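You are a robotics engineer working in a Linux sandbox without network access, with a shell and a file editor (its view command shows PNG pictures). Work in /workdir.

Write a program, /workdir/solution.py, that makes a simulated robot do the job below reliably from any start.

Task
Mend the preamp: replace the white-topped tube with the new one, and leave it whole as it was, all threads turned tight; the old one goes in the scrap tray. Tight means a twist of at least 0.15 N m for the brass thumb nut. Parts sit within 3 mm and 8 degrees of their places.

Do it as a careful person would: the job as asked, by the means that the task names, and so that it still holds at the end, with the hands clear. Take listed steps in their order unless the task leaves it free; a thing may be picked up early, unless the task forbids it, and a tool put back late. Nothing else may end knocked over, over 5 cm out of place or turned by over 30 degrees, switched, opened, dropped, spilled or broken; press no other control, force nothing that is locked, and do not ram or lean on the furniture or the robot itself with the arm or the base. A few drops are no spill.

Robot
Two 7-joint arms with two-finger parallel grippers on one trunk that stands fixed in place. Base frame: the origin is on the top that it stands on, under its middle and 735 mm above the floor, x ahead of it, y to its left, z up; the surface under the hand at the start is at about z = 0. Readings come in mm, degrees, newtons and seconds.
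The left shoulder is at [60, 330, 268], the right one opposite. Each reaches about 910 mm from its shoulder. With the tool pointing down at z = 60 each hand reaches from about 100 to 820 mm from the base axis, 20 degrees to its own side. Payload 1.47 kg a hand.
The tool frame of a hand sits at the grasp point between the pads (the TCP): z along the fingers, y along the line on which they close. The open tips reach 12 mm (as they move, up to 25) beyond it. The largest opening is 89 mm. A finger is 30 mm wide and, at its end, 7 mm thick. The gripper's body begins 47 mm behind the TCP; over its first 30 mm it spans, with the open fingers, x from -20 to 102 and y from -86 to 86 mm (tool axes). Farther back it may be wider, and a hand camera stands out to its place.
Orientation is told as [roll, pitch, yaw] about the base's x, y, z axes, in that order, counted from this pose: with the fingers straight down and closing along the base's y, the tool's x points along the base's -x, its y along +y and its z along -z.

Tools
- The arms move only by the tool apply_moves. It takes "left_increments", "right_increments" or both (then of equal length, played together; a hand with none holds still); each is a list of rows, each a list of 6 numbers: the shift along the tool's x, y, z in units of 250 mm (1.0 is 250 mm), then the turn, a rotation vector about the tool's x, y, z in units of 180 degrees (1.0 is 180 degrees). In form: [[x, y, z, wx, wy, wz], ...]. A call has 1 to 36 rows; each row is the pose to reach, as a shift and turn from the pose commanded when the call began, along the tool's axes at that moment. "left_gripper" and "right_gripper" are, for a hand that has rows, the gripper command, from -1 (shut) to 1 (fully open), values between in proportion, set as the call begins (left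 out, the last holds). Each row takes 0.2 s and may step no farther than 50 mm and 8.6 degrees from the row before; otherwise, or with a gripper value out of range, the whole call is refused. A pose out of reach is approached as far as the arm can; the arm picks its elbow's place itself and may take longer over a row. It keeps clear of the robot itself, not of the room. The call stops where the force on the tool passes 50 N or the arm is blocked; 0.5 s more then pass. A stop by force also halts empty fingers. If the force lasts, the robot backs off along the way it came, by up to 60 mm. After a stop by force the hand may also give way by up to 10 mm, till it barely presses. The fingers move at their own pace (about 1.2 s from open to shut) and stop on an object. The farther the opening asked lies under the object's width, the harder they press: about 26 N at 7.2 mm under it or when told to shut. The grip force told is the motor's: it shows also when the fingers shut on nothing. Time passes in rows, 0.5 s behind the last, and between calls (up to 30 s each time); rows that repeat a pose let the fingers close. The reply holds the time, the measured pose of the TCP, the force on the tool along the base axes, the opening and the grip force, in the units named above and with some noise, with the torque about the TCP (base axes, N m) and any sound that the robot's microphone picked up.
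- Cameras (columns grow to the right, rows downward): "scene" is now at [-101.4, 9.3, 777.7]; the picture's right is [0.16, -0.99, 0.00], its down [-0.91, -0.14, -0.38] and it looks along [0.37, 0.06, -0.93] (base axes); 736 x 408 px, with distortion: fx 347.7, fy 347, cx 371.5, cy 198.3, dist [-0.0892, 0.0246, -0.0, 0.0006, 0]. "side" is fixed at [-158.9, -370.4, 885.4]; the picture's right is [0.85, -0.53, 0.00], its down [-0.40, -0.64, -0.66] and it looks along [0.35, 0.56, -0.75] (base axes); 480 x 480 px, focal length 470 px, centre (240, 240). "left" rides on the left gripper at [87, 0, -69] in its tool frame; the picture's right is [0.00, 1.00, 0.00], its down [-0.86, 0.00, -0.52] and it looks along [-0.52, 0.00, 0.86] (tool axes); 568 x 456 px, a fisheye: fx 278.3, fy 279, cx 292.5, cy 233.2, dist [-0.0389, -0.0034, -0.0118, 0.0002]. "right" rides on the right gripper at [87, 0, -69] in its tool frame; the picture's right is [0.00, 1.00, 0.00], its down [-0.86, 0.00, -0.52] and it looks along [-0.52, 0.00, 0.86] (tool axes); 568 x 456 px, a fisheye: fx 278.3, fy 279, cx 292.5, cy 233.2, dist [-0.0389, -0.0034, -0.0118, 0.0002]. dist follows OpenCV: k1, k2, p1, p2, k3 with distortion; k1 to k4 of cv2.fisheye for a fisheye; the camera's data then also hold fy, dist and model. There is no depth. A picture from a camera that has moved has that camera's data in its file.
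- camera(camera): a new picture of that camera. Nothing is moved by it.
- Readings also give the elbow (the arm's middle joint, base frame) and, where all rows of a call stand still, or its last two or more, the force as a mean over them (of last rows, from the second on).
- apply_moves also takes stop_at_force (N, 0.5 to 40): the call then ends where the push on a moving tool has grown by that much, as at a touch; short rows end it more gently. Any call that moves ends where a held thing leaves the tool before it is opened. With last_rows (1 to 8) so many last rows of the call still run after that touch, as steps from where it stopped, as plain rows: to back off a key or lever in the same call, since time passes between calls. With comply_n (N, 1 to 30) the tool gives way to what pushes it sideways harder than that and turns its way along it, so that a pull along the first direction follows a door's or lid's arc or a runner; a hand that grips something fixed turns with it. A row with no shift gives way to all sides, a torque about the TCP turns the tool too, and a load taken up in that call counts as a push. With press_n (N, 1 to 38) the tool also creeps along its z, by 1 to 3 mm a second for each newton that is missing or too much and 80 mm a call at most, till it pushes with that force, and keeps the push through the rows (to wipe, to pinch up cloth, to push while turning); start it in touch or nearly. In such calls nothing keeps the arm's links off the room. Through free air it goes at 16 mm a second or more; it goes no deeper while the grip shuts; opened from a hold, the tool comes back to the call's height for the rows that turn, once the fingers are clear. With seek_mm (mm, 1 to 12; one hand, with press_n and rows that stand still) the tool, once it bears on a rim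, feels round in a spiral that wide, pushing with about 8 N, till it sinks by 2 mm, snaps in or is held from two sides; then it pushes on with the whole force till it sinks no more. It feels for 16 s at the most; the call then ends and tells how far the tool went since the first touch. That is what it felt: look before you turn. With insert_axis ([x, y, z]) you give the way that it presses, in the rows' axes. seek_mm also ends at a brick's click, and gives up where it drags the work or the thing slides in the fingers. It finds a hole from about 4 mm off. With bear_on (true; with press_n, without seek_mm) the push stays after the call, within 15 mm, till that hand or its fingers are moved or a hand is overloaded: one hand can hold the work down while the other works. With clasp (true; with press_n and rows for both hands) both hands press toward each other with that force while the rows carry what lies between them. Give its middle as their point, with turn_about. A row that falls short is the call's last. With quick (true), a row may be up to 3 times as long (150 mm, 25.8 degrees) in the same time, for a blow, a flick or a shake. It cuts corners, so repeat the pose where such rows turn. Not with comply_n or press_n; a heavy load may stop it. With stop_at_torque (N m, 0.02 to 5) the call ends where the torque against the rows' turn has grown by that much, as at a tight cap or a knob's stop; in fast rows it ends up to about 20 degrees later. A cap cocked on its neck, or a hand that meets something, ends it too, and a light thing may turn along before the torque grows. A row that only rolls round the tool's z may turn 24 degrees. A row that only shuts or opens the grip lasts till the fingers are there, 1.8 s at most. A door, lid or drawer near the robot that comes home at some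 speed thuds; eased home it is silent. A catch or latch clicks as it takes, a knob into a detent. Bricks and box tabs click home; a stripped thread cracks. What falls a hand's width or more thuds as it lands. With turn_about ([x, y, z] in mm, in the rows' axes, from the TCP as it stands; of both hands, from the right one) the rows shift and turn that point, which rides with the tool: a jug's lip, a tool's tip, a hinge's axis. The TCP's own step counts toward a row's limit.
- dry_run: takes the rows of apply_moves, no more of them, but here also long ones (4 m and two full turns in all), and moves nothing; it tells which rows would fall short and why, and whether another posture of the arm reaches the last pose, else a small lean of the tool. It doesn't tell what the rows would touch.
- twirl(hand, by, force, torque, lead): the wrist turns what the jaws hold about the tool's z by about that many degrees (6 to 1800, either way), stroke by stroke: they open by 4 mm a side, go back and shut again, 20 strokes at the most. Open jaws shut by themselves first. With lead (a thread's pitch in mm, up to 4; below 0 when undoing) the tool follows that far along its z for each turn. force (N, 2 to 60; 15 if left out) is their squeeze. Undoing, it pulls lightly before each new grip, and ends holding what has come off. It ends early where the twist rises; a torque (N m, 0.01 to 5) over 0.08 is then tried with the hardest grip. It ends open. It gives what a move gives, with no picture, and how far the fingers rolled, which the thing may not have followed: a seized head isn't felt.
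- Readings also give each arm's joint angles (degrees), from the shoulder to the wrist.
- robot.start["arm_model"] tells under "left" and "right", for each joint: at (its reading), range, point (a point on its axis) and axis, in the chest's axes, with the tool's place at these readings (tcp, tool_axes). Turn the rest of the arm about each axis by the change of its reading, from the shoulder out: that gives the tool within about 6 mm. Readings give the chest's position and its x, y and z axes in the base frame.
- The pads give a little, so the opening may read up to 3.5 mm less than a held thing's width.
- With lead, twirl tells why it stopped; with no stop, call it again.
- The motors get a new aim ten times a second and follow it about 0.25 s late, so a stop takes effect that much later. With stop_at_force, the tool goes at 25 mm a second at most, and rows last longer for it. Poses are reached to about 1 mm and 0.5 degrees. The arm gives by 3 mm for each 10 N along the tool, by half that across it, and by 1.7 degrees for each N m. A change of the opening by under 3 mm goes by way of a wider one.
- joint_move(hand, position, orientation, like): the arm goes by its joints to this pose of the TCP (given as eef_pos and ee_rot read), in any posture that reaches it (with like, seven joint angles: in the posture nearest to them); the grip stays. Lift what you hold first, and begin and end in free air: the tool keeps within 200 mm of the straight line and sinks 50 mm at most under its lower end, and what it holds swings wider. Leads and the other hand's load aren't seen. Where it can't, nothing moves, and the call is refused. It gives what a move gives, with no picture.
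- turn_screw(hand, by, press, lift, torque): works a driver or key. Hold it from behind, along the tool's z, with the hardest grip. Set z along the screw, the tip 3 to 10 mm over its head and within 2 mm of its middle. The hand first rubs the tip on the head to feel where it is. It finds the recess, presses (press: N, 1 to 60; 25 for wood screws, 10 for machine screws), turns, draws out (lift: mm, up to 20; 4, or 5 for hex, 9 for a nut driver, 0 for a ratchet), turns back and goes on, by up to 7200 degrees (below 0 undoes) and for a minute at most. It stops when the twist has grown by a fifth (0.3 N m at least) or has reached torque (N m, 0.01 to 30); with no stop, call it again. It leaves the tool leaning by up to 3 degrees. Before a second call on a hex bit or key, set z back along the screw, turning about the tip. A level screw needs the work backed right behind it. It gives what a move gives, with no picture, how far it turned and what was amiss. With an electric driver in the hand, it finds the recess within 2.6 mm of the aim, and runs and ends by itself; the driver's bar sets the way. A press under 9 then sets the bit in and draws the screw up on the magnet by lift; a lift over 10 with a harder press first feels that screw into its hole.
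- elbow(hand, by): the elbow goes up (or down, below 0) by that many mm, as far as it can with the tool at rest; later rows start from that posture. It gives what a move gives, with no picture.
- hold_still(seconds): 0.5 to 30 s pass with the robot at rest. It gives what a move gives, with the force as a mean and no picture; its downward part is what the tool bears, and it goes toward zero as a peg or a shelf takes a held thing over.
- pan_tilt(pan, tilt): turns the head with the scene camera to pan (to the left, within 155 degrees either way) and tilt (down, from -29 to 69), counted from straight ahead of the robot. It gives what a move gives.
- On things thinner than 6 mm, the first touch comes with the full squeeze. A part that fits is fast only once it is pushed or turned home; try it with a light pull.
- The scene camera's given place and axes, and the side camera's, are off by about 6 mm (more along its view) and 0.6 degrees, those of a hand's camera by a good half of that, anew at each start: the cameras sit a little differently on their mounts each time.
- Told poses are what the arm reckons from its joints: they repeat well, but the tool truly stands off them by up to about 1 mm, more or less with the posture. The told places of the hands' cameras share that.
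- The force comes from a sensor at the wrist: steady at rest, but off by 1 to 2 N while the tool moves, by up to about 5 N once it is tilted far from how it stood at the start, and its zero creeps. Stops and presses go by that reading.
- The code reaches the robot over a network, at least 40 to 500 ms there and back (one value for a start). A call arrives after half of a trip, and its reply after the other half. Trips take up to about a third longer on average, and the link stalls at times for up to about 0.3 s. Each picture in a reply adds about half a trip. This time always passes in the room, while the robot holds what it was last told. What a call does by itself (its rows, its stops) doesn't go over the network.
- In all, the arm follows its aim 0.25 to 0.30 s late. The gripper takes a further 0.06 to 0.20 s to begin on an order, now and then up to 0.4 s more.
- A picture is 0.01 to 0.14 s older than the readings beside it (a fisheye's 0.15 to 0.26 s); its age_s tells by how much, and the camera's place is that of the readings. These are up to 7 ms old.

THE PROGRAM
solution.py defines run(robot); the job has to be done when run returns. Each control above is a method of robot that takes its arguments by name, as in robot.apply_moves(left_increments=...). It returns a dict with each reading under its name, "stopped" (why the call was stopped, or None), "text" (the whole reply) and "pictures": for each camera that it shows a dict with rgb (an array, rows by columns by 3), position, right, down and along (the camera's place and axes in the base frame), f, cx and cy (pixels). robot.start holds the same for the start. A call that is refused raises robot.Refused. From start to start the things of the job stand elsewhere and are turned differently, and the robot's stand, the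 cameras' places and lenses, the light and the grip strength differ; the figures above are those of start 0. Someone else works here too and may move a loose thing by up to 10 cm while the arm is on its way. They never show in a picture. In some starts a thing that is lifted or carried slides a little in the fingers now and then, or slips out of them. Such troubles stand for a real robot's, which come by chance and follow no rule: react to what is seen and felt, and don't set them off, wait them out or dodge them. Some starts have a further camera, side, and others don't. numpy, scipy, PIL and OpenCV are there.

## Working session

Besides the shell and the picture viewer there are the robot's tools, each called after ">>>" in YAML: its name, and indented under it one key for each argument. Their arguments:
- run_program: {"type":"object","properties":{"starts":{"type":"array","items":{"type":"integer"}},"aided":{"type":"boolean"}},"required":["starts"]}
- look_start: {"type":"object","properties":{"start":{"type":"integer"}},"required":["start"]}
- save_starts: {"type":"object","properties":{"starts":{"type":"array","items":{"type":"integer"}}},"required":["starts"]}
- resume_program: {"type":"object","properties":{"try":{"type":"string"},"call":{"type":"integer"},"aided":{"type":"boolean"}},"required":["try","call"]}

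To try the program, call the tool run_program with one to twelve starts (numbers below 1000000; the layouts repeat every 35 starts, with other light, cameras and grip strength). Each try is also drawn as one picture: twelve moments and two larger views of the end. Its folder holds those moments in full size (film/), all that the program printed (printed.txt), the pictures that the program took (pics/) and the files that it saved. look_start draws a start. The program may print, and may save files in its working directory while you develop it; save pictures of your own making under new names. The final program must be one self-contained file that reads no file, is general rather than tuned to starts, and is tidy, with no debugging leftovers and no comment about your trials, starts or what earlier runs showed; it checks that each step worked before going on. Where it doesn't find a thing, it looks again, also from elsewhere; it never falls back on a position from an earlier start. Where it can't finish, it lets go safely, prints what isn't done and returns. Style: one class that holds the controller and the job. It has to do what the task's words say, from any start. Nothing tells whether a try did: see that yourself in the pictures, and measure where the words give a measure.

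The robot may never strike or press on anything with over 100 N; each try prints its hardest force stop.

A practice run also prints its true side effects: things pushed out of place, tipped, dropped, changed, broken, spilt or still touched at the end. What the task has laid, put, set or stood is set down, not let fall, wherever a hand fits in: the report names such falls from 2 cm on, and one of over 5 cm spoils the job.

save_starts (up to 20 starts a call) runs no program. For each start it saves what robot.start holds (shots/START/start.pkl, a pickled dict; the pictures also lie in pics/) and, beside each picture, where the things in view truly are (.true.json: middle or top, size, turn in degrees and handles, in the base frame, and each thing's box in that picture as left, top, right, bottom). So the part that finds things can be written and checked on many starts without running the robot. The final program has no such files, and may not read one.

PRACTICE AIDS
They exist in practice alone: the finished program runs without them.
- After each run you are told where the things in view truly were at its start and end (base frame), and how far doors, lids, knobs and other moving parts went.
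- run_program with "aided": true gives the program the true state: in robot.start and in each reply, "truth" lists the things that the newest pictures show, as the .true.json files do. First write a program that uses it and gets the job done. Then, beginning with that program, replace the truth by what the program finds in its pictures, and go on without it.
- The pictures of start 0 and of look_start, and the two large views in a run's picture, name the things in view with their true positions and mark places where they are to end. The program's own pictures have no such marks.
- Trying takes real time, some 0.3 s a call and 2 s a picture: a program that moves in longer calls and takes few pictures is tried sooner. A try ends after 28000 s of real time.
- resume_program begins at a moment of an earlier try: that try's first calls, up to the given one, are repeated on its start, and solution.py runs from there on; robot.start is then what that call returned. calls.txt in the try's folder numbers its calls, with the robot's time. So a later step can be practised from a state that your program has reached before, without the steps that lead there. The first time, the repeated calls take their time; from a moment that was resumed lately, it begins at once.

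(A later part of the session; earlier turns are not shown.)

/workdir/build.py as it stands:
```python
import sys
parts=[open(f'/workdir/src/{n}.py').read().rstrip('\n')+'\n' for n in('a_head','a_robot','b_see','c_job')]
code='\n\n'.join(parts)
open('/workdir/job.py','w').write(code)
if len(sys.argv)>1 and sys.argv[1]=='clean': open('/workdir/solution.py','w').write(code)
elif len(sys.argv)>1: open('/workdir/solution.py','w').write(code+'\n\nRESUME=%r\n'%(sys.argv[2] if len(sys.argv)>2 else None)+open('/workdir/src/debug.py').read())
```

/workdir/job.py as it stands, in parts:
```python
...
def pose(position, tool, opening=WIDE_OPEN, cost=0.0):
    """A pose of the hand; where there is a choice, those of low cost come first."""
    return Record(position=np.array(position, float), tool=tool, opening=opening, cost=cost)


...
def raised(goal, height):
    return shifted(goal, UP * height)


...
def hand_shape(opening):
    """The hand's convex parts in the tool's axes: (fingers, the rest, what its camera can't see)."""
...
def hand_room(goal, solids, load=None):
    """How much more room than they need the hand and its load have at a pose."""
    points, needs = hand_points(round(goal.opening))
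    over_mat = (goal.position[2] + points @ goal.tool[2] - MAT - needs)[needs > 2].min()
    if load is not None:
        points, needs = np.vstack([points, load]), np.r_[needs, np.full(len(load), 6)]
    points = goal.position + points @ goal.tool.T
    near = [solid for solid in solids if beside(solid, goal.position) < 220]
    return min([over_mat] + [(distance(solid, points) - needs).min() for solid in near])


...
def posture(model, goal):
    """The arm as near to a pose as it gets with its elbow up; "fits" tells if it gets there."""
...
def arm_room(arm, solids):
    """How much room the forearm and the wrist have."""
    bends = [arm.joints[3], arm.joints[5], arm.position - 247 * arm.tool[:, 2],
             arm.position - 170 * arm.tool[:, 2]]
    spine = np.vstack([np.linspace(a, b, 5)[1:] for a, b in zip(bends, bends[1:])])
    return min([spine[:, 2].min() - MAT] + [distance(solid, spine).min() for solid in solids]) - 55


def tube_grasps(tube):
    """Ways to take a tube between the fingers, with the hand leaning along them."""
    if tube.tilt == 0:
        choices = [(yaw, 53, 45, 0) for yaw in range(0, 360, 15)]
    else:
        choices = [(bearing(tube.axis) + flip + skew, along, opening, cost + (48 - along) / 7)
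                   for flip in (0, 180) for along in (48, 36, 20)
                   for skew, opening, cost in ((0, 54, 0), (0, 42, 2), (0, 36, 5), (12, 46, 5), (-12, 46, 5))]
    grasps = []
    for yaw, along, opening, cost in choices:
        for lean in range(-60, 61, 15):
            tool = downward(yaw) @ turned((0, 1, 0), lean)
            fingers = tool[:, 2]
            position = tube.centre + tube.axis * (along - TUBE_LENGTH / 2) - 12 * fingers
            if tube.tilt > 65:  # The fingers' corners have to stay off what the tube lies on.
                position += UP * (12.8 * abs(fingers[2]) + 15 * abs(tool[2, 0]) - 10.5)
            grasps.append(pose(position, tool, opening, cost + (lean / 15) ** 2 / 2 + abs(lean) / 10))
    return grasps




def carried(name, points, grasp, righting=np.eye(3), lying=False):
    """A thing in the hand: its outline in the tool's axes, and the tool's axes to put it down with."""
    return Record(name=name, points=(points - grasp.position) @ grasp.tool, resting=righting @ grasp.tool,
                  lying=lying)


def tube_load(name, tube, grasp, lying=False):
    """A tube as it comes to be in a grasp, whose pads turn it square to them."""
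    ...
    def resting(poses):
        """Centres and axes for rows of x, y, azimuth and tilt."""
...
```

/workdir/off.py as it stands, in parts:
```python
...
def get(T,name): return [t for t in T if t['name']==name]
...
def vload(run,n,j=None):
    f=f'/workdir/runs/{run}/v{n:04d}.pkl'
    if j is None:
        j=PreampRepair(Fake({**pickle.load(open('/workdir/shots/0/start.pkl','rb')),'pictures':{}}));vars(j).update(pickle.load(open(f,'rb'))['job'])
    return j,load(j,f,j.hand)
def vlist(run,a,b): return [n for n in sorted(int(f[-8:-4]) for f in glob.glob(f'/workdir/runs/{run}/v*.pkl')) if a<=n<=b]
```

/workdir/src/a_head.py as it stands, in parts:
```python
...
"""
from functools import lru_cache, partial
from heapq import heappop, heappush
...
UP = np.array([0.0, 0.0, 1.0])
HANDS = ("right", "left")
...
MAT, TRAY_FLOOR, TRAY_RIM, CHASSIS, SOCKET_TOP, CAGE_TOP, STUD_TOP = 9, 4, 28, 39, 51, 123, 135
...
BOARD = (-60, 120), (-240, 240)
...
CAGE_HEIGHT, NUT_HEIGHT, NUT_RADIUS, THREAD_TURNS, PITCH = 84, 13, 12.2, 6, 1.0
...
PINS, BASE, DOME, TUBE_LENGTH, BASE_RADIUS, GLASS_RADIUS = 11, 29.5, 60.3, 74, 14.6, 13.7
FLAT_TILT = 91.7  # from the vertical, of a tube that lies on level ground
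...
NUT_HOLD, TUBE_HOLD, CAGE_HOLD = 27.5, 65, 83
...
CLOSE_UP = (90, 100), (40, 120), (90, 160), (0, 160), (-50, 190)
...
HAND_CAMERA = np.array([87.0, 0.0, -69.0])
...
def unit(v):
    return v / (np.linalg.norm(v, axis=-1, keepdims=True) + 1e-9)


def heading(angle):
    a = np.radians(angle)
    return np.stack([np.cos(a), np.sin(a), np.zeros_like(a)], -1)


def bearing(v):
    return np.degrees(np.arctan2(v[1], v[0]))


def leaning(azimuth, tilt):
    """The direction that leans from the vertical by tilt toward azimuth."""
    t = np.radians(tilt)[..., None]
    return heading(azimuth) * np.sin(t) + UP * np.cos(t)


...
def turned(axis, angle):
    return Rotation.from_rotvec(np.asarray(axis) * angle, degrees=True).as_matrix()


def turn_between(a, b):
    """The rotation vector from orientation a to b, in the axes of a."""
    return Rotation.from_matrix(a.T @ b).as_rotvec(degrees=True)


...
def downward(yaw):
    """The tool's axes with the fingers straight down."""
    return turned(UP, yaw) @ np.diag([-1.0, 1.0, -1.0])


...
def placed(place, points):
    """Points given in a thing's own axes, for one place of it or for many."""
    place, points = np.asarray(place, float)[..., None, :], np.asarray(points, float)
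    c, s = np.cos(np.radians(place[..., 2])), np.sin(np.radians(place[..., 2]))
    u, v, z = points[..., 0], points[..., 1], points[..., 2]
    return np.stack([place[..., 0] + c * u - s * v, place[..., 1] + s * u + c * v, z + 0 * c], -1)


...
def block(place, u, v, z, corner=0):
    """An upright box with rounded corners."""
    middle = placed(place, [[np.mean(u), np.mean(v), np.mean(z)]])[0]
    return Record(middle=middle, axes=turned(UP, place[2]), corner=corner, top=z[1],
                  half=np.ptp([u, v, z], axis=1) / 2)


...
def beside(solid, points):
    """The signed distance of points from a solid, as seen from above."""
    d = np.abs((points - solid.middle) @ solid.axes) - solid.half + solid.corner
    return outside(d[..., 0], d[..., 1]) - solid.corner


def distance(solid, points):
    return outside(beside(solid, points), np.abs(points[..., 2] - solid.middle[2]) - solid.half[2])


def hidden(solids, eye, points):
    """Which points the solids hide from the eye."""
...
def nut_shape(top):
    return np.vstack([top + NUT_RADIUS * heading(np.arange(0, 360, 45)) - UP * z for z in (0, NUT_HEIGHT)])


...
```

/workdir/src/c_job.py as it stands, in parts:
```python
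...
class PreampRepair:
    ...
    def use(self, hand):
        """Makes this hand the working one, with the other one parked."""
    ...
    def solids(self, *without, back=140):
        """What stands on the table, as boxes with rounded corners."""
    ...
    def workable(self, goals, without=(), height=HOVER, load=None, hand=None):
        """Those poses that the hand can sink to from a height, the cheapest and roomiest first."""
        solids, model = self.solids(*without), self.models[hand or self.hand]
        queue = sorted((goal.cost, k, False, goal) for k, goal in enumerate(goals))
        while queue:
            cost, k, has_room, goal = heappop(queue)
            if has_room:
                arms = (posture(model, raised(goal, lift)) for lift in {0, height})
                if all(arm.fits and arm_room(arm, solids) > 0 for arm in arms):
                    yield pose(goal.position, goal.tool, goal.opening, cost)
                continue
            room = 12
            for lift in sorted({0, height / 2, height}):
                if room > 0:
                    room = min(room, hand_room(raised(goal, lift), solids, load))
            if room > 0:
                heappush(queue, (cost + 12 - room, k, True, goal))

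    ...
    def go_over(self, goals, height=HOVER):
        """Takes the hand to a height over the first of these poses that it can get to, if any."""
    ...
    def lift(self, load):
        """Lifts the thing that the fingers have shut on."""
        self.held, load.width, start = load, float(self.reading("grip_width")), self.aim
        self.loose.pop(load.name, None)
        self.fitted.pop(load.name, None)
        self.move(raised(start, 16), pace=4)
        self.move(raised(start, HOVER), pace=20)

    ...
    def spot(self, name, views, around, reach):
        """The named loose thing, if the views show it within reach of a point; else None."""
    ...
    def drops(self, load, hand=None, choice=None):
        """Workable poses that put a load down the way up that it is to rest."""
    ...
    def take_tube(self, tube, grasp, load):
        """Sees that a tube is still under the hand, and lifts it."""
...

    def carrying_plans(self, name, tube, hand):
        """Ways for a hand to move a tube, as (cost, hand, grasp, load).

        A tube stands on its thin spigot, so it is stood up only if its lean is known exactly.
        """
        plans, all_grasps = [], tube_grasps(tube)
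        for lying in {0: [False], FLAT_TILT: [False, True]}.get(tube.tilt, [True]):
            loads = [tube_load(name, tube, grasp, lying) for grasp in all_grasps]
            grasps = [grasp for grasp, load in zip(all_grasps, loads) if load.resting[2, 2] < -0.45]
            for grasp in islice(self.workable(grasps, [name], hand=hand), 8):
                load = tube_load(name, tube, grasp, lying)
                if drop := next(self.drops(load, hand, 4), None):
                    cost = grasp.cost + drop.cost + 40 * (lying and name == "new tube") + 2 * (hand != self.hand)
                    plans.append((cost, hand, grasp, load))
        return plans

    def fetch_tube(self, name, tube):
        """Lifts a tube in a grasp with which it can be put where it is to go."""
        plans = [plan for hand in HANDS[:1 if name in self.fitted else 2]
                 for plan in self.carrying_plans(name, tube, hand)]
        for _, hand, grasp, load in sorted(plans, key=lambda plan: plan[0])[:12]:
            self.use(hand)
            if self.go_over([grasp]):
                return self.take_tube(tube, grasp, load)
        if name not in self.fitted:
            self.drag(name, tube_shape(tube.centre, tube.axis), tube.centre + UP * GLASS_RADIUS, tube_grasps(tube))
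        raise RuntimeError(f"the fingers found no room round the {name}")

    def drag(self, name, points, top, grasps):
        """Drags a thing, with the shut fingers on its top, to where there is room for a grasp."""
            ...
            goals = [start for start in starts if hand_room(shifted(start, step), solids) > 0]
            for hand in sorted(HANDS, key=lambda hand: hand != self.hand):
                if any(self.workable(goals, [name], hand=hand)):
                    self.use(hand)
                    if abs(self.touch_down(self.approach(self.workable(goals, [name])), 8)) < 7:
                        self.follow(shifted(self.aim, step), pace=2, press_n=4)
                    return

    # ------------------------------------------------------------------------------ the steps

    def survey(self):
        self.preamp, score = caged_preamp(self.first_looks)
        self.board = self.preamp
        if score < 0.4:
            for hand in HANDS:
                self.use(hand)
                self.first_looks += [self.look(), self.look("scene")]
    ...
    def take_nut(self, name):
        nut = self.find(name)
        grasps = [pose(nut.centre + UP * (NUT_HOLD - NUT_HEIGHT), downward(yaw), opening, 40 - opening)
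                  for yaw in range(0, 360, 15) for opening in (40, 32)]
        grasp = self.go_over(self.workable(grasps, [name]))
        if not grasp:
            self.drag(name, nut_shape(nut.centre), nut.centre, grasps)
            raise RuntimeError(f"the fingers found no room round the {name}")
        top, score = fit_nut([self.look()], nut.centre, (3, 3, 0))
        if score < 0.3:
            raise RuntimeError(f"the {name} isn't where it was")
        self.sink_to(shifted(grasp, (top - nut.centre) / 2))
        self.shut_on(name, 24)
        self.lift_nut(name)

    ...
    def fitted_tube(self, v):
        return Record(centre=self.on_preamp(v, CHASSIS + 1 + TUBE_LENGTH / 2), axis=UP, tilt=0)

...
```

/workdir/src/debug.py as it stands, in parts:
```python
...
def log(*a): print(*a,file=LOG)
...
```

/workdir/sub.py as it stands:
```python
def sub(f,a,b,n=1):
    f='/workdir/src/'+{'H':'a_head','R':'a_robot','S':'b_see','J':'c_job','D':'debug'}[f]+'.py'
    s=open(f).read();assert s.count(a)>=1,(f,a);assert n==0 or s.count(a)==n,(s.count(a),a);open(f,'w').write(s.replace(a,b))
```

```bash
cd /workdir && cp -r src src_bak031 && python3 - <<'E'
from sub import sub
# --- hand room: table instead of the mat's plane
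sub('R','''    over_mat = (goal.position[2] + points @ goal.tool[2] - MAT - needs)[needs > 2].min()
''','''    over_table = (goal.position[2] + points @ goal.tool[2] - needs)[needs > 2].min()
''')
sub('R','min([over_mat] +','min([over_table] +')
sub('J','''        queue = sorted((goal.cost, k, False, goal) for k, goal in enumerate(goals))
''','''        mat = block(self.board, *BOARD, (0, MAT))
        queue = sorted((goal.cost, k, False, goal) for k, goal in enumerate(goals))
''')
sub('J','''            room = 12
''','''            room = 12 if hand_room(goal, [mat]) > 0 else 0
''')
# --- tube grasps
sub('R','''            if tube.tilt > 65:  # The fingers' corners have to stay off what the tube lies on.
                position += UP * (12.8 * abs(fingers[2]) + 15 * abs(tool[2, 0]) - 10.5)
            grasps.append(pose(position, tool, opening, cost + (lean / 15) ** 2 / 2 + abs(lean) / 10))
    return grasps



''','''            grasp = pose(position, tool, opening, cost + (lean / 15) ** 2 / 2 + abs(lean) / 10)
            if tube.tilt <= 65:
                grasps.append(grasp)
                continue
            # The fingers' corners reach only so deep under the middle of a lying tube.
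            corner = 12.8 * abs(fingers[2]) + 15 * abs(tool[2, 0])
            for depth, extra in ((10.5, 0), (4, 6), (-1.5, 20))[:3 if abs(lean) <= 15 else 2]:
                grasps.append(pose(position + UP * (corner - depth), tool, opening, grasp.cost + extra))
    return grasps

''')
a=open('src/c_job.py').read()
i=a.index('    def carrying_plans');k=a.index('    # ------------------------------------------------------------------------------ the steps')
a=a[:i]+'''    def carrying_plans(self, name, tube, hand):
        """Ways for a hand to move a tube, as (cost, grasp, load), the best first.

        A tube stands on its thin spigot, so it is stood up only if its lean is known exactly.
        """
        plans, kinds = [], defaultdict(list)
        for grasp in tube_grasps(tube):
            kinds[tuple(np.round(tube.axis @ grasp.tool, 1)[::2])].append(grasp)
        for lying in {0: [False], FLAT_TILT: [False, True]}.get(tube.tilt, [True]):
            for grasps in kinds.values():
                if tube_load(name, tube, grasps[0], lying).resting[2, 2] > -0.45:
                    continue
                for grasp in islice(self.workable(grasps, [name], hand=hand), 2):
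                    load = tube_load(name, tube, grasp, lying)
                    if drop := next(self.drops(load, hand, 4), None):
                        plans.append((grasp.cost + drop.cost + 40 * (lying and name == "new tube"), grasp, load))
        return sorted(plans, key=lambda plan: plan[0])

    def fetch_tube(self, name, tube):
        """Lifts a tube in a grasp with which it can be put where it is to go."""
        plans = {hand: self.carrying_plans(name, tube, hand) for hand in HANDS}
        for hand in sorted(filter(plans.get, HANDS), key=lambda hand: plans[hand][0][0] - 2 * (hand == self.hand)):
            self.use(hand)
            for _, grasp, load in plans[hand][:10]:
                if self.go_over([grasp]):
                    return self.take_tube(tube, grasp, load)
        raise RuntimeError(f"the fingers found no room round the {name}")

'''+a[k:]
open('src/c_job.py','w').write(a)
sub('H','from functools import','from collections import defaultdict\nfrom functools import')
sub('J','''            self.drag(name, nut_shape(nut.centre), nut.centre, grasps)
''','')
E
python3 build.py; cat > t6.py <<'E'
from off import *
def go(run,a,b,point):
    L=vlist(run,a,b);j,_=vload(run,L[0]);V=[vload(run,n,j)[1] for n in L]
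    t=j.spot('new tube',V,np.array(point,float),140)
    print(run,L,t and (t.centre,t.axis,round(t.tilt,1),round(t.score,2)))
    return j,t
def plans(j,t,name='new tube'):
  for h in HANDS:
    t0=time.time();P=j.carrying_plans(name,t,h);print('  ',h,len(P),f'{time.time()-t0:.1f}s')
    for c,g,l in P[:2]:
        d=next(j.drops(l,h));ax=d.tool@g.tool.T@t.axis
        print('    ',round(c),'lay' if l.lying else 'stand',g.position,'lean',round(np.degrees(np.arccos(min(1,-g.tool[2,2])))),'open',g.opening,'->',d.position,'way',round(bearing(ax)),'j4',round(posture(j.models[h],raised(g,70)).angles[3]))
if __name__=='__main__':
  for a in(('031_start24',43,62,(155,404,14)),('031_start24',66,80,(155,404,14)),('031_start22',43,62,(244,339,23)),('026_start10',44,62,(331,598,14)),('026_start2',43,62,(338,330,36))):
    j,t=go(*a)
    if t: plans(j,t)
  for run in('031_start23','031_start0','031_start6','031_start18'):
    L=vlist(run,280,400);j,v=vload(run,L[-1]);print(run,j.loose['tray'].middle);plans(j,j.fitted_tube(j.socket),'old tube')
E
python3 t6.py
```

```text
031_start24 [51] (array([156.8 , 406.5 ,  19.48]), array([-0.81,  0.56,  0.15]), np.float64(81.4), np.float64(0.28))
   right 12 2.3s
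     57 lay [173.53 395.79  40.77] lean 15 open 46 -> [295.75  18.95  48.25] way -137 j4 25
     59 lay [163.16 403.64  37.8 ] lean 30 open 46 -> [256.55   0.96  43.04] way -152 j4 32
   left 0 1.1s
031_start24 [75] (array([152.1 , 411.1 ,  22.93]), array([-0.44,  0.74,  0.5 ]), np.float64(59.8), np.float64(0.25))
   right 0 0.2s
   left 0 0.3s
031_start22 [51, 55, 60] (array([243.38, 340.18,  23.39]), array([-0.75, -0.66, -0.03]), np.float64(91.7), np.float64(0.41))
   right 2 2.0s
     73 lay [256.16 351.38  50.2 ] lean 0 open 54 -> [292.91  22.53  50.51] way -125 j4 41
     77 lay [256.16 351.38  50.2 ] lean 0 open 42 -> [292.91  22.53  50.51] way -125 j4 41
   left 7 1.6s
     75 lay [258.49 353.43  53.23] lean 15 open 54 -> [294.69  25.08  53.55] way -125 j4 166
     76 lay [258.49 353.43  53.23] lean 15 open 54 -> [294.69  25.08  53.55] way -125 j4 166
026_start10 [48, 52, 57, 61] (array([331.72, 597.3 ,  14.39]), array([ 0.87, -0.49, -0.03]), np.float64(91.7), np.float64(0.48))
   right 0 2.7s
   left 26 2.9s
     44 lay [316.89 605.6   29.2 ] lean 0 open 54 -> [293.63  71.07  38.57] way -125 j4 146
     45 lay [328.14 599.31  31.76] lean 15 open 54 -> [296.27  50.55  41.14] way -125 j4 148
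026_start2 [52, 56, 61] (array([337.4 , 329.35,  36.92]), array([ 0.27, -0.71,  0.65]), np.float64(49.3), np.float64(0.42))
   right 0 1.0s
   left 0 1.1s
031_start23 [ 217.4  -279.91   14.  ]
   right 4 3.9s
     8 stand [195.15 128.   104.59] lean 15 open 45 -> [ 220.08 -278.35   68.59] way -83 j4 104
     9 stand [194.34 127.89 104.59] lean 15 open 45 -> [ 220.08 -278.35   68.59] way 129 j4 106
   left 6 1.2s
     0 stand [195.15 124.89 105.  ] lean 0 open 45 -> [ 217.4  -279.91   69.  ] way 0 j4 163
     0 stand [195.15 124.89 105.  ] lean 0 open 45 -> [ 217.4  -279.91   69.  ] way 0 j4 163
031_start0 [ 229.7  -216.45   14.  ]
   right 4 3.6s
     8 stand [193.69 124.84 104.59] lean 15 open 45 -> [ 228.9  -213.45   68.59] way -85 j4 107
     9 stand [194.5  124.95 104.59] lean 15 open 45 -> [ 232.39 -214.9    68.59] way -83 j4 105
   left 6 1.1s
     0 stand [194.5  121.84 105.  ] lean 0 open 45 -> [ 229.7  -216.45   69.  ] way 0 j4 162
     0 stand [194.5  121.84 105.  ] lean 0 open 45 -> [ 229.7  -216.45   69.  ] way 0 j4 162
031_start6 [ 219.8 -207.6   14. ]
   right 4 3.8s
     8 stand [193.57 126.17 104.59] lean 15 open 45 -> [ 219.   -204.6    68.59] way -85 j4 106
     9 stand [194.37 126.27 104.59] lean 15 open 45 -> [ 222.8  -206.8    68.59] way -90 j4 105
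   left 6 1.1s
     0 stand [194.37 123.17 105.  ] lean 0 open 45 -> [ 219.8 -207.6   69. ] way 0 j4 162
     0 stand [194.37 123.17 105.  ] lean 0 open 45 -> [ 219.8 -207.6   69. ] way 0 j4 162
031_start18 [ 225.15 -284.83   14.  ]
   right 4 3.2s
     8 stand [193.72 127.45 104.59] lean 15 open 45 -> [ 227.35 -282.63   68.59] way -86 j4 104
     9 stand [192.92 127.34 104.59] lean 15 open 45 -> [ 227.35 -282.63   68.59] way -42 j4 106
   left 6 1.2s
     0 stand [193.72 124.34 105.  ] lean 0 open 45 -> [ 225.15 -284.83   69.  ] way 0 j4 163
     0 stand [193.72 124.34 105.  ] lean 0 open 45 -> [ 225.15 -284.83   69.  ] way 0 j4 163
```

```bash
cd /workdir && python3 - <<'E'
from t6 import *
def why(j,t,hand,name='new tube'):
    G=tube_grasps(t);S=j.solids(name);mat=block(j.board,*BOARD,(0,MAT));n=0;out=[]
    for g in G:
        r=min(hand_room(raised(g,l),S) for l in(0,35,70));m=hand_room(g,[mat])
        if r>0:
            A=[posture(j.models[hand],raised(g,l)) for l in(0,70)]
            out.append((round(g.cost,1),round(r,1),round(m,1),[bool(a.fits) for a in A],[round(arm_room(a,S)) for a in A],g.position.round(),g.opening,g.tool[:,2].round(2),A[0].angles.round()))
    print(len(G),len(out))
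    for o in sorted(out,key=lambda o:(-sum(o[3]),o[0]))[:8]: print('  ',*o)
j,t=go('026_start2',43,62,(338,330,36));why(j,t,'right')
j,t=go('031_start24',43,62,(155,404,14))
t.centre=np.array([155,404,14.4]);t.axis=leaning(np.array(150.),np.array(91.7));t.tilt=91.7
why(j,t,'left');plans(j,t)
E
```

```text
026_start2 [52, 56, 61] (array([337.4 , 329.35,  36.92]), array([ 0.27, -0.71,  0.65]), np.float64(49.3), np.float64(0.42))
270 36
   6.7 2.6 14.5 [True, True] [69, 122] [337. 330.  48.] 46 [ 0.  0. -1.] [ 67.  67.   0.  41.   0.  71. -32.]
   6.7 2.6 14.5 [True, True] [69, 122] [337. 330.  48.] 46 [ 0.  0. -1.] [ 67.  67.   0.  41.   0.  71. 148.]
   4.0 0.5 5.3 [True, False] [64, 117] [333. 341.  38.] 54 [ 0.  0. -1.] [ 68.  77.  -0.  25.   0.  78. -43.]
   4.0 0.5 5.3 [True, False] [64, 117] [333. 341.  38.] 54 [ 0.  0. -1.] [ 68.  77.  -0.  25.   0.  78. 137.]
   6.0 3.6 3.5 [True, False] [64, 117] [333. 341.  38.] 42 [ 0.  0. -1.] [ 68.  77.  -0.  25.   0.  78. -43.]
   6.0 3.6 3.5 [True, False] [64, 117] [333. 341.  38.] 42 [ 0.  0. -1.] [ 68.  77.  -0.  25.   0.  78. 137.]
   9.0 5.4 2.8 [True, False] [64, 117] [333. 341.  38.] 36 [ 0.  0. -1.] [ 68.  77.  -0.  25.   0.  78. -43.]
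   9.0 2.2 4.0 [True, False] [64, 117] [333. 341.  38.] 46 [ 0.  0. -1.] [ 68.  77.  -0.  25.   0.  78. -55.]
031_start24 [51] (array([156.8 , 406.5 ,  19.48]), array([-0.81,  0.56,  0.15]), np.float64(81.4), np.float64(0.28))
630 90
   6.7 1.9 1.8 [True, True] [-23, 6] [161. 401.  33.] 54 [-0.43  0.25 -0.87] [ -7. -26.  -0. 179. -22.  53. -20.]
   6.7 1.9 1.8 [True, True] [-23, 6] [161. 401.  33.] 54 [-0.43  0.25 -0.87] [ -7. -26.  -0. 179. -22.  53. 160.]
   8.7 4.4 4.3 [True, True] [-23, 6] [161. 401.  33.] 42 [-0.43  0.25 -0.87] [ -7. -26.  -0. 179. -22.  53. -20.]
   8.7 3.4 4.3 [True, True] [-23, 6] [161. 401.  33.] 42 [-0.43  0.25 -0.87] [ -7. -26.  -0. 179. -22.  53. 160.]
   9.0 1.5 -3.8 [True, True] [-10, 12] [175. 393.  33.] 54 [-0.43  0.25 -0.87] [ -4. -22.  -0. 177. -21.  53. -18.]
   9.0 13.7 -3.8 [True, True] [-10, 12] [175. 393.  33.] 54 [-0.43  0.25 -0.87] [ -4. -22.  -0. 177. -21.  53. 162.]
   10.0 8.2 14.7 [True, True] [-19, 7] [151. 408.  33.] 46 [-0.48  0.15 -0.87] [-15. -24.  -0. 178. -20.  54. -17.]
   10.0 3.1 14.7 [True, True] [-19, 7] [151. 408.  33.] 46 [-0.48  0.15 -0.87] [-15. -24.  -0. 178. -20.  54. 163.]
   right 13 3.1s
     63 lay [172.41 393.95  38.74] lean 15 open 42 -> [305.64  14.87  48.11] way -125 j4 41
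     64 lay [174.91 392.5   39.88] lean 30 open 54 -> [294.34   9.24  49.25] way -155 j4 54
   left 1 1.8s
     75 lay [175.42 393.65  39.88] lean 30 open 46 -> [270.24 -85.18  40.24] way -137 j4 170
```

```bash
cd /workdir && python3 - <<'E'
from sub import sub
sub('J','''        points = load.points @ load.resting.T
        foot = np.r_[(points.min(0) + points.max(0))[:2] / 2, points[:, 2].min()]
        cage, scrap = load.name == "cage", load.name == "old tube"
''','''        cage, scrap = load.name == "cage", load.name == "old tube"
        opening = 75 if cage else 42
        points, fingers = load.points @ load.resting.T, np.vstack(hand_shape(opening)[0]) @ load.resting.T
        foot = np.r_[(points.min(0) + points.max(0))[:2] / 2, min(points[:, 2].min(), fingers[:, 2].min() - 2.5)]
''')
sub('J','''turned(UP, turn) @ load.resting, 75 if cage else 42,
                      cost''','''turned(UP, turn) @ load.resting, opening,
                      cost''')
sub('J','plans[hand][0][0] - 2 * (hand == self.hand)','plans[hand][0][0] - 10 * (hand == self.hand)')
E
python3 build.py; python3 - <<'E'
from t6 import *
j,t=go('026_start2',43,62,(338,330,36));plans(j,t)
print(j.models['left'].range)
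j,t=go('031_start24',43,62,(155,404,14))
t.centre=np.array([155,404,14.4]);t.axis=leaning(np.array(150.),np.array(91.7));t.tilt=91.7
plans(j,t)
for h in HANDS:
  S=j.solids('new tube');point=t.centre
  for back,height in CLOSE_UP+((130,110),(130,160),(170,120)):
    ok=[]
    for side in range(0,360,15):
        g=pose(point+heading(side)*back+UP*height,downward(side-180))
        if not hidden(S,g.position+g.tool@HAND_CAMERA,point) and any(j.workable([g],height=0,hand=h)): ok.append((side,round(np.linalg.norm((g.position-j.models[h].point[0])[:2]))))
    print(h,back,height,ok)
E
```

```text
026_start2 [52, 56, 61] (array([337.4 , 329.35,  36.92]), array([ 0.27, -0.71,  0.65]), np.float64(49.3), np.float64(0.42))
   right 2 1.5s
     67 lay [337.14 330.06  48.27] lean 0 open 46 -> [245.57  26.62  38.78] way -146 j4 31
     76 lay [337.14 330.06  48.27] lean 0 open 46 -> [245.57  26.62  38.78] way -146 j4 31
   left 14 1.4s
     52 lay [331.74 344.31  37.42] lean 15 open 42 -> [289.25  17.83  39.1 ] way -125 j4 168
     52 lay [331.74 344.31  37.42] lean 15 open 42 -> [289.25  17.83  39.1 ] way -125 j4 168
[[-175.  175.]
 [-116.  118.]
 [-175.  175.]
 [  -3.  181.]
 [-175.  175.]
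 [ -95.  178.]
 [-175.  175.]]
031_start24 [51] (array([156.8 , 406.5 ,  19.48]), array([-0.81,  0.56,  0.15]), np.float64(81.4), np.float64(0.28))
   right 13 3.6s
     63 lay [172.41 393.95  38.74] lean 15 open 42 -> [305.64  14.87  48.11] way -125 j4 41
     64 lay [174.91 392.5   39.88] lean 30 open 54 -> [294.34   9.24  49.25] way -155 j4 54
   left 1 1.7s
     75 lay [175.42 393.65  39.88] lean 30 open 46 -> [270.24 -85.18  40.24] way -137 j4 170
right 90 100 [(315, 689), (330, 710)]
right 40 120 []
right 90 160 [(315, 689)]
right 0 160 []
right -50 190 []
right 130 110 [(300, 642)]
right 130 160 [(300, 642), (315, 669), (330, 700)]
right 170 120 []
left 90 100 [(0, 199), (15, 206), (30, 210), (45, 210), (60, 207), (75, 200), (90, 190), (345, 189)]
left 40 120 [(30, 160), (45, 160)]
left 90 160 [(0, 199), (15, 206), (30, 210), (45, 210), (60, 207), (75, 200), (90, 190), (105, 176), (120, 160), (315, 159), (330, 175), (345, 189)]
left 0 160 []
left -50 190 [(150, 147), (165, 156), (270, 156), (285, 147)]
left 130 110 [(0, 237), (15, 245), (30, 250), (45, 250), (60, 246), (75, 237), (90, 225), (105, 209), (120, 189), (345, 224)]
left 130 160 [(0, 237), (15, 245), (30, 250), (45, 250), (60, 246), (75, 237), (90, 225), (105, 209), (120, 189), (135, 166), (300, 165), (315, 188), (330, 208), (345, 224)]
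left 170 120 [(0, 275), (15, 285), (30, 290), (45, 290), (60, 285), (75, 276), (90, 262), (105, 244), (120, 221), (135, 196), (150, 167), (345, 261)]
```

```bash
cd /workdir && python3 - <<'E'
from sub import sub
sub('H','CLOSE_UP = (90, 100), (40, 120), (90, 160), (0, 160), (-50, 190)','CLOSE_UP = (90, 100), (40, 120), (140, 115), (90, 160), (0, 160), (-50, 190)')
sub('R','''    return min([spine[:, 2].min() - MAT] + [distance(solid, spine).min() for solid in solids]) - 55
''','''    others = [solid for solid in solids if beside(solid, arm.joints[0]) > 0]  # all but its own stand
    return min([spine[:, 2].min() - MAT] + [distance(solid, spine).min() for solid in others]) - 55
''')
sub('J','''        solids, goals, chosen = self.solids(*without), [], []
''','''        solids, goals = self.solids(*without), []
''')
sub('J','''        while goal := next(self.workable(goals, height=0), None):
            chosen.append(goal)
            goals = [other for other in goals
                     if np.linalg.norm(turn_between(goal.tool, other.tool)) > apart - 1]
''','''        for gap in (apart, apart / 2):
            left, chosen = goals, []
            while goal := next(self.workable(left, height=0), None):
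                chosen.append(goal)
                left = [other for other in left if np.linalg.norm(turn_between(goal.tool, other.tool)) > gap - 1]
            if len(chosen) > 1:
                break
''')
# nut geometry
sub('H','''def nut_shape(top):
    return np.vstack([top + NUT_RADIUS * heading(np.arange(0, 360, 45)) - UP * z for z in (0, NUT_HEIGHT)])


def tube_shape(centre, axis):
    a = unit(np.cross(axis, [0.6, 0.8, 0.01]))
    ring = heading(np.arange(0, 360, 45.0))[:, :2] @ np.array([a, np.cross(axis, a)])
    profile = ((0, 9), (PINS, 15), (BASE, 15), (45, 14), (DOME, 14), (TUBE_LENGTH, 3))
    return np.vstack([centre + axis * (t - TUBE_LENGTH / 2) + r * ring for t, r in profile])
''','''def circle(axis, step):
    """Directions all round an axis, or round each of many."""
    a = unit(np.cross(axis, [0.6, 0.8, 0.01]))
    return heading(np.arange(0.0, 360, step))[:, :2] @ np.stack([a, np.cross(axis, a)], -2)


def nut_shape(centre, axis):
    return np.vstack([centre + axis * t * NUT_HEIGHT + NUT_RADIUS * circle(axis, 45) for t in (-0.5, 0.5)])


def tube_shape(centre, axis):
    profile = ((0, 9), (PINS, 15), (BASE, 15), (45, 14), (DOME, 14), (TUBE_LENGTH, 3))
    return np.vstack([centre + axis * (t - TUBE_LENGTH / 2) + r * circle(axis, 45) for t, r in profile])
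''')
sub('S','flanks, fan, circle = ','flanks, fan, crown = ')
sub('S','np.radians(circle)[:, None]','np.radians(crown)[:, None]')
sub('S','np.abs(circle) < 100','np.abs(crown) < 100')
sub('R','''def tube_load(''','''def nut_grasps(nut):
    """Ways to take a nut by its rim; one that isn't upright is taken near the fingers' corner."""
    way = bearing(nut.axis)
    turns = [(yaw, 0) for yaw in range(0, 360, 15)] if nut.tilt % 180 == 0 else [(way + 180, 0), (way, 30)]
    offset = 8 * (nut.tilt > 0), 0, NUT_HEIGHT / 2 - NUT_HOLD
    return [pose(nut.centre + downward(yaw) @ offset, downward(yaw), opening, cost + 40 - opening)
            for yaw, cost in turns for opening in (40, 32)]


def nut_load(name, nut, grasp):
    """A nut in a grasp, to be put down rolled toward upright so far that it falls the rest of the way.

    The hand can roll it only with its camera rising; where that is the wrong way, it turns it round.
    """
    righting = turned(grasp.tool[:, 1], np.clip(nut.tilt - 20, 0, 70))
    if nut.axis @ grasp.tool[:, 0] < -0.1:
        righting = turned(UP, 180)
    return carried(name, nut_shape(nut.centre, nut.axis), grasp, righting)


def tube_load(''')
sub('J','''        self.lift(carried(name, nut_shape(grasp.position - UP * (NUT_HOLD - NUT_HEIGHT)), grasp))''','''        self.lift(carried(name, nut_shape(grasp.position - UP * (NUT_HOLD - NUT_HEIGHT / 2), UP), grasp))''')
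E
python3 build.py; cat > t8.py <<'E'
from off import *
def N(c,az,tilt): return Record(centre=np.array(c,float),axis=leaning(np.array(float(az)),np.array(float(tilt))),tilt=tilt)
def plan(j,name,nut):
    t0=time.time();out=[]
    for g in islice(j.workable(nut_grasps(nut),[name]),24):
        l=nut_load(name,nut,g);d=next(j.drops(l),None)
        out.append(d and (round(g.cost),round(d.cost),d.position.round(),d.tool[:,2].round(2),posture(j.models['right'],d).angles.round()))
        if len(out)>0: break
    print(nut.centre,nut.tilt,f'{time.time()-t0:.1f}s',*out)
if __name__=='__main__':
  j,v=vload('031_start12',161);plan(j,'left nut',N((175,180,129.5),0,180))
  for run in('031_start4','031_start10','031_start0'):
    for words in('take off the right nut','put the old tube in the tray','tighten the left nut'):
        ns=[int(l.split('after call ')[1].split()[0]) for l in open(f'runs/{run}/log.txt') if l.startswith('## '+words)]
        if not ns: continue
        j,v=vload(run,vlist(run,ns[0],2000)[0]);print(run,words,list(j.loose));c=j.loose.pop('left nut').middle
        plan(j,'left nut',N(c,0,180))
        for az in(0,120,240): plan(j,'left nut',N(c+[0,0,5.5],az,90))
E
python3 t8.py
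```

```text
[175.  180.  129.5] 180 1.4s None
031_start4 take off the right nut ['tray', 'new tube', 'left nut']
[286.07  41.87  15.3 ] 180 1.3s None
[286.07  41.87  20.8 ] 90 0.1s (47, 2, array([291.,  36.,  42.]), array([ 0.,  0., -1.]), array([ 58.,  12.,   0., 137.,   0.,  31., 103.]))
[286.07  41.87  20.8 ] 90 0.2s (33, 3, array([287.,  49.,  42.]), array([ 0.,  0., -1.]), array([ 59.,  14.,   0., 135.,   0.,  32., -16.]))
[286.07  41.87  20.8 ] 90 0.1s (42, 2, array([291.,  36.,  42.]), array([ 0.,  0., -1.]), array([ 58.,  12.,   0., 137.,   0.,  31., 103.]))
031_start4 put the old tube in the tray ['tray', 'new tube', 'left nut', 'right nut', 'cage']
[286.07  41.87  15.3 ] 180 0.1s
[286.07  41.87  20.8 ] 90 0.0s
[286.07  41.87  20.8 ] 90 0.0s
[286.07  41.87  20.8 ] 90 0.0s
031_start4 tighten the left nut ['left nut', 'tray', 'old tube']
[286.07  41.87  15.3 ] 180 2.1s None
[286.07  41.87  20.8 ] 90 2.1s None
[286.07  41.87  20.8 ] 90 0.1s (30, 1, array([293.,  40.,  42.]), array([ 0.,  0., -1.]), array([ 58.,  13.,   0., 136.,   0.,  31.,  73.]))
[286.07  41.87  20.8 ] 90 0.1s (41, 0, array([283.,  34.,  42.]), array([ 0.,  0., -1.]), array([ 58.,  12.,  -0., 138.,   0.,  31., 163.]))
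031_start10 take off the right nut ['tray', 'new tube', 'left nut']
[285.32  90.87  21.  ] 180 0.9s None
[285.32  90.87  26.5 ] 90 1.1s None
[285.32  90.87  26.5 ] 90 0.2s (31, 2, array([288.,  99.,  42.]), array([ 0.,  0., -1.]), array([ 62.,  20.,   0., 125.,   0.,  35., -13.]))
[285.32  90.87  26.5 ] 90 0.2s (40, 3, array([291.,  85.,  42.]), array([ 0.,  0., -1.]), array([ 61.,  19.,   0., 127.,   0.,  34., 106.]))
031_start10 put the old tube in the tray ['tray', 'new tube', 'left nut', 'right nut', 'cage']
[285.32  90.87  21.  ] 180 0.1s
[285.32  90.87  26.5 ] 90 0.9s None
[285.32  90.87  26.5 ] 90 0.0s
[285.32  90.87  26.5 ] 90 0.0s
031_start10 tighten the left nut ['left nut', 'tray', 'old tube']
[285.32  90.87  21.  ] 180 2.3s None
[285.32  90.87  26.5 ] 90 2.3s None
[285.32  90.87  26.5 ] 90 0.1s (30, 1, array([280.,  85.,  42.]), array([ 0.,  0., -1.]), array([  62.,   18.,    0.,  129.,    0.,   34., -163.]))
[285.32  90.87  26.5 ] 90 0.1s (39, 0, array([280.,  85.,  42.]), array([ 0.,  0., -1.]), array([  62.,   18.,    0.,  129.,    0.,   34., -163.]))
031_start0 take off the right nut ['tray', 'new tube', 'left nut']
[235.16  -8.51  16.2 ] 180 1.1s None
[235.16  -8.51  21.7 ] 90 0.1s (47, 2, array([240., -15.,  42.]), array([ 0.,  0., -1.]), array([ 60.,   2.,  -0., 151.,   0.,  27., 105.]))
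[235.16  -8.51  21.7 ] 90 0.2s (33, 3, array([236.,  -2.,  42.]), array([ 0.,  0., -1.]), array([ 62.,   3.,  -0., 149.,   0.,  27., -13.]))
[235.16  -8.51  21.7 ] 90 0.2s (41, 2, array([240., -15.,  42.]), array([ 0.,  0., -1.]), array([ 60.,   2.,  -0., 151.,   0.,  27., 105.]))
031_start0 put the old tube in the tray ['tray', 'new tube', 'left nut', 'right nut', 'cage']
[235.16  -8.51  16.2 ] 180 0.1s
[235.16  -8.51  21.7 ] 90 0.0s
[235.16  -8.51  21.7 ] 90 0.0s
[235.16  -8.51  21.7 ] 90 0.0s
```

```bash
cd /workdir && python3 - <<'E'
from t8 import *
for run,words in(('031_start12',None),('031_start4','take off the right nut'),('031_start4','tighten the left nut'),('031_start10','take off the right nut')):
    n=161 if not words else vlist(run,[int(l.split('after call ')[1].split()[0]) for l in open(f'runs/{run}/log.txt') if l.startswith('## '+words)][0],2000)[0]
    j,v=vload(run,n);j.loose.pop('left nut',None);print(run,words,j.board,'tray uv',(j.loose['tray'].middle-[*j.board[:2],0]).round())
    nut=N((0,0,6.5),0,180);g=nut_grasps(nut)[0];l=nut_load('left nut',nut,g)
    for u in range(-60,101,30):
        row=[]
        for vv in (-150,-180,-210,-270,-300,-330):
            p=placed(j.board,[[u,vv,MAT*(vv>-240)]])[0]
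            j.spots_for=lambda name,lying=False:[(p,0)]
            D=list(j.drops(l));row.append(','.join(str(int(round(bearing(-d.tool[:,2])))) for d in D[:3]))
        print(u,' | '.join(f'{r:14}' for r in row))
E
```

```text
031_start12 None [196.21 148.96   0.27] tray uv [  33. -370.   14.]
-60                |                |                |                |                |               
-30                |                |                |                |                |               
0                |                |                |                |                |               
30                |                |                |                |                |               
60                |                |                |                |                |               
90                |                |                |                |                |               
031_start4 take off the right nut [245.27 199.64   0.03] tray uv [   3. -399.   14.]
-60                |                |                |                |                |               
-30                |                |                |                |                |               
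0                |                |                |                |                |               
30                |                |                |                |                |               
60                |                |                |                |                |               
90                |                |                |                |                |               
031_start4 tighten the left nut [245.27 199.64   0.03] tray uv [   2. -405.   14.]
-60                |                |                |                |                |               
-30                |                |                |                |                |               
0                |                |                |                |                |               
30                |                |                |                |                |               
60                |                |                |                |                |               
90                |                |                |                |                |               
031_start10 take off the right nut [245.15 248.74   0.15] tray uv [   5. -438.   14.]
-60                |                |                |                |                |               
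-30                |                |                |                |                |               
0                |                |                |                |                |               
30                |                |                |                |                |               
60                |                |                |                |                |               
90                |                |                |                |                |               
```

```bash
cd /workdir && python3 - <<'E'
from t8 import *
j,v=vload('031_start4',vlist('031_start4',555,2000)[0]);j.loose.pop('left nut',None)
nut=N((0,0,6.5),0,180);g=nut_grasps(nut)[0];l=nut_load('left nut',nut,g)
p=placed(j.board,[[40,-200,MAT]])[0]
j.spots_for=lambda name,lying=False:[(p,0)]
j.workable=lambda goals,*a,**k:goals
S=j.solids('left nut');mat=block(j.board,*BOARD,(0,MAT))
for d in j.drops(l):
    A=[posture(j.models['right'],raised(d,h)) for h in(0,70)]
    print(round(bearing(-d.tool[:,2])),d.position.round(),d.tool[:,2].round(2),round(hand_room(d,[mat]),1),round(hand_room(d,S,l.points)),[bool(a.fits) for a in A],[round(arm_room(a,S)) for a in A],A[0].angles.round())
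E
```

```text
-180 [268.  -0.  37.] [ 0.94  0.   -0.34] 4.2 6 [False, True] [-70, -34] [ 90.  25.   0. 144. -86.  70. 168.]
-165 [269.  -5.  37.] [ 0.91  0.24 -0.34] 4.2 6 [False, True] [-37, -2] [  87.   20.   -0.  154. -105.   68.  174.]
-150 [271.  -9.  37.] [ 0.81  0.47 -0.34] 4.2 6 [False, False] [-7, 18] [ 130.   27.  -38.  157. -110.   57. -177.]
-135 [273. -12.  37.] [ 0.66  0.66 -0.34] 4.2 6 [False, False] [-1, 28] [ 130.   34.  -30.  158. -110.   66. -169.]
-120 [277. -15.  37.] [ 0.47  0.81 -0.34] 4.2 1 [False, False] [-50, 59] [-71.  88.  42. 157. 110.  31. 120.]
-105 [281. -17.  37.] [ 0.24  0.91 -0.34] 4.2 -3 [False, False] [-46, 47] [-28.  35.  42. 157. 110.  56. 170.]
-90 [285. -17.  37.] [-0.    0.94 -0.34] 4.2 0 [False, True] [-22, 37] [-19.  26.  42. 156. 110.  53. 178.]
-75 [290. -17.  37.] [-0.24  0.91 -0.34] 4.2 -2 [False, True] [13, 54] [  22.   23.    0.  148.   94.   69. -170.]
-60 [294. -15.  37.] [-0.47  0.81 -0.34] 4.2 -11 [True, True] [-36, 20] [  21.   28.    0.  138.   77.   73. -165.]
-45 [297. -12.  37.] [-0.66  0.66 -0.34] 4.2 -33 [True, True] [-56, -17] [  23.   33.    0.  126.   62.   79. -161.]
-30 [300.  -9.  37.] [-0.81  0.47 -0.34] 4.2 -44 [True, True] [-69, -51] [  25.   40.    0.  114.   51.   86. -158.]
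-15 [302.  -5.  37.] [-0.91  0.24 -0.34] 4.2 -46 [True, True] [-98, -76] [  29.   46.    0.  101.   41.   94. -158.]
0 [302.  -0.  37.] [-0.94  0.   -0.34] 4.2 -42 [True, True] [-105, -83] [  34.   53.    0.   88.   33.  103. -159.]
15 [302.   4.  37.] [-0.91 -0.24 -0.34] 4.2 -46 [True, True] [-98, -76] [  39.   59.    0.   75.   24.  112. -162.]
30 [300.   8.  37.] [-0.81 -0.47 -0.34] 2.4 -44 [False, True] [-91, -51] [  45.   65.    0.   64.   16.  120. -167.]
45 [297.  12.  37.] [-0.66 -0.66 -0.34] -3.1 -33 [False, False] [-56, -29] [  51.   69.    0.   55.    7.  125. -174.]
60 [294.  14.  37.] [-0.47 -0.81 -0.34] -3.1 -22 [False, False] [-36, 6] [ 58.  70.  -0.  53.  -3. 126. 177.]
75 [290.  16.  37.] [-0.24 -0.91 -0.34] -3.1 -22 [False, False] [-36, 18] [ 64.  67.  -0.  59. -12. 122. 169.]
90 [285.  17.  37.] [-0.   -0.94 -0.34] -3.1 -32 [True, True] [-41, -10] [ 70.  62.  -0.  70. -21. 115. 163.]
105 [281.  16.  37.] [ 0.24 -0.91 -0.34] -3.1 -35 [True, True] [-79, -15] [ 75.  55.   0.  83. -29. 107. 160.]
120 [277.  14.  37.] [ 0.47 -0.81 -0.34] -3.1 -35 [True, True] [-37, -9] [ 80.  49.   0.  96. -37.  98. 158.]
135 [273.  12.  37.] [ 0.66 -0.66 -0.34] -3.1 -21 [True, True] [0, 14] [ 84.  42.   0. 108. -47.  90. 158.]
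150 [271.   8.  37.] [ 0.81 -0.47 -0.34] -3.1 -7 [True, True] [4, 4] [ 88.  36.   0. 121. -57.  82. 160.]
165 [269.   4.  37.] [ 0.91 -0.24 -0.34] 1.6 -1 [True, True] [-40, -7] [ 90.  30.   0. 133. -70.  75. 163.]
```

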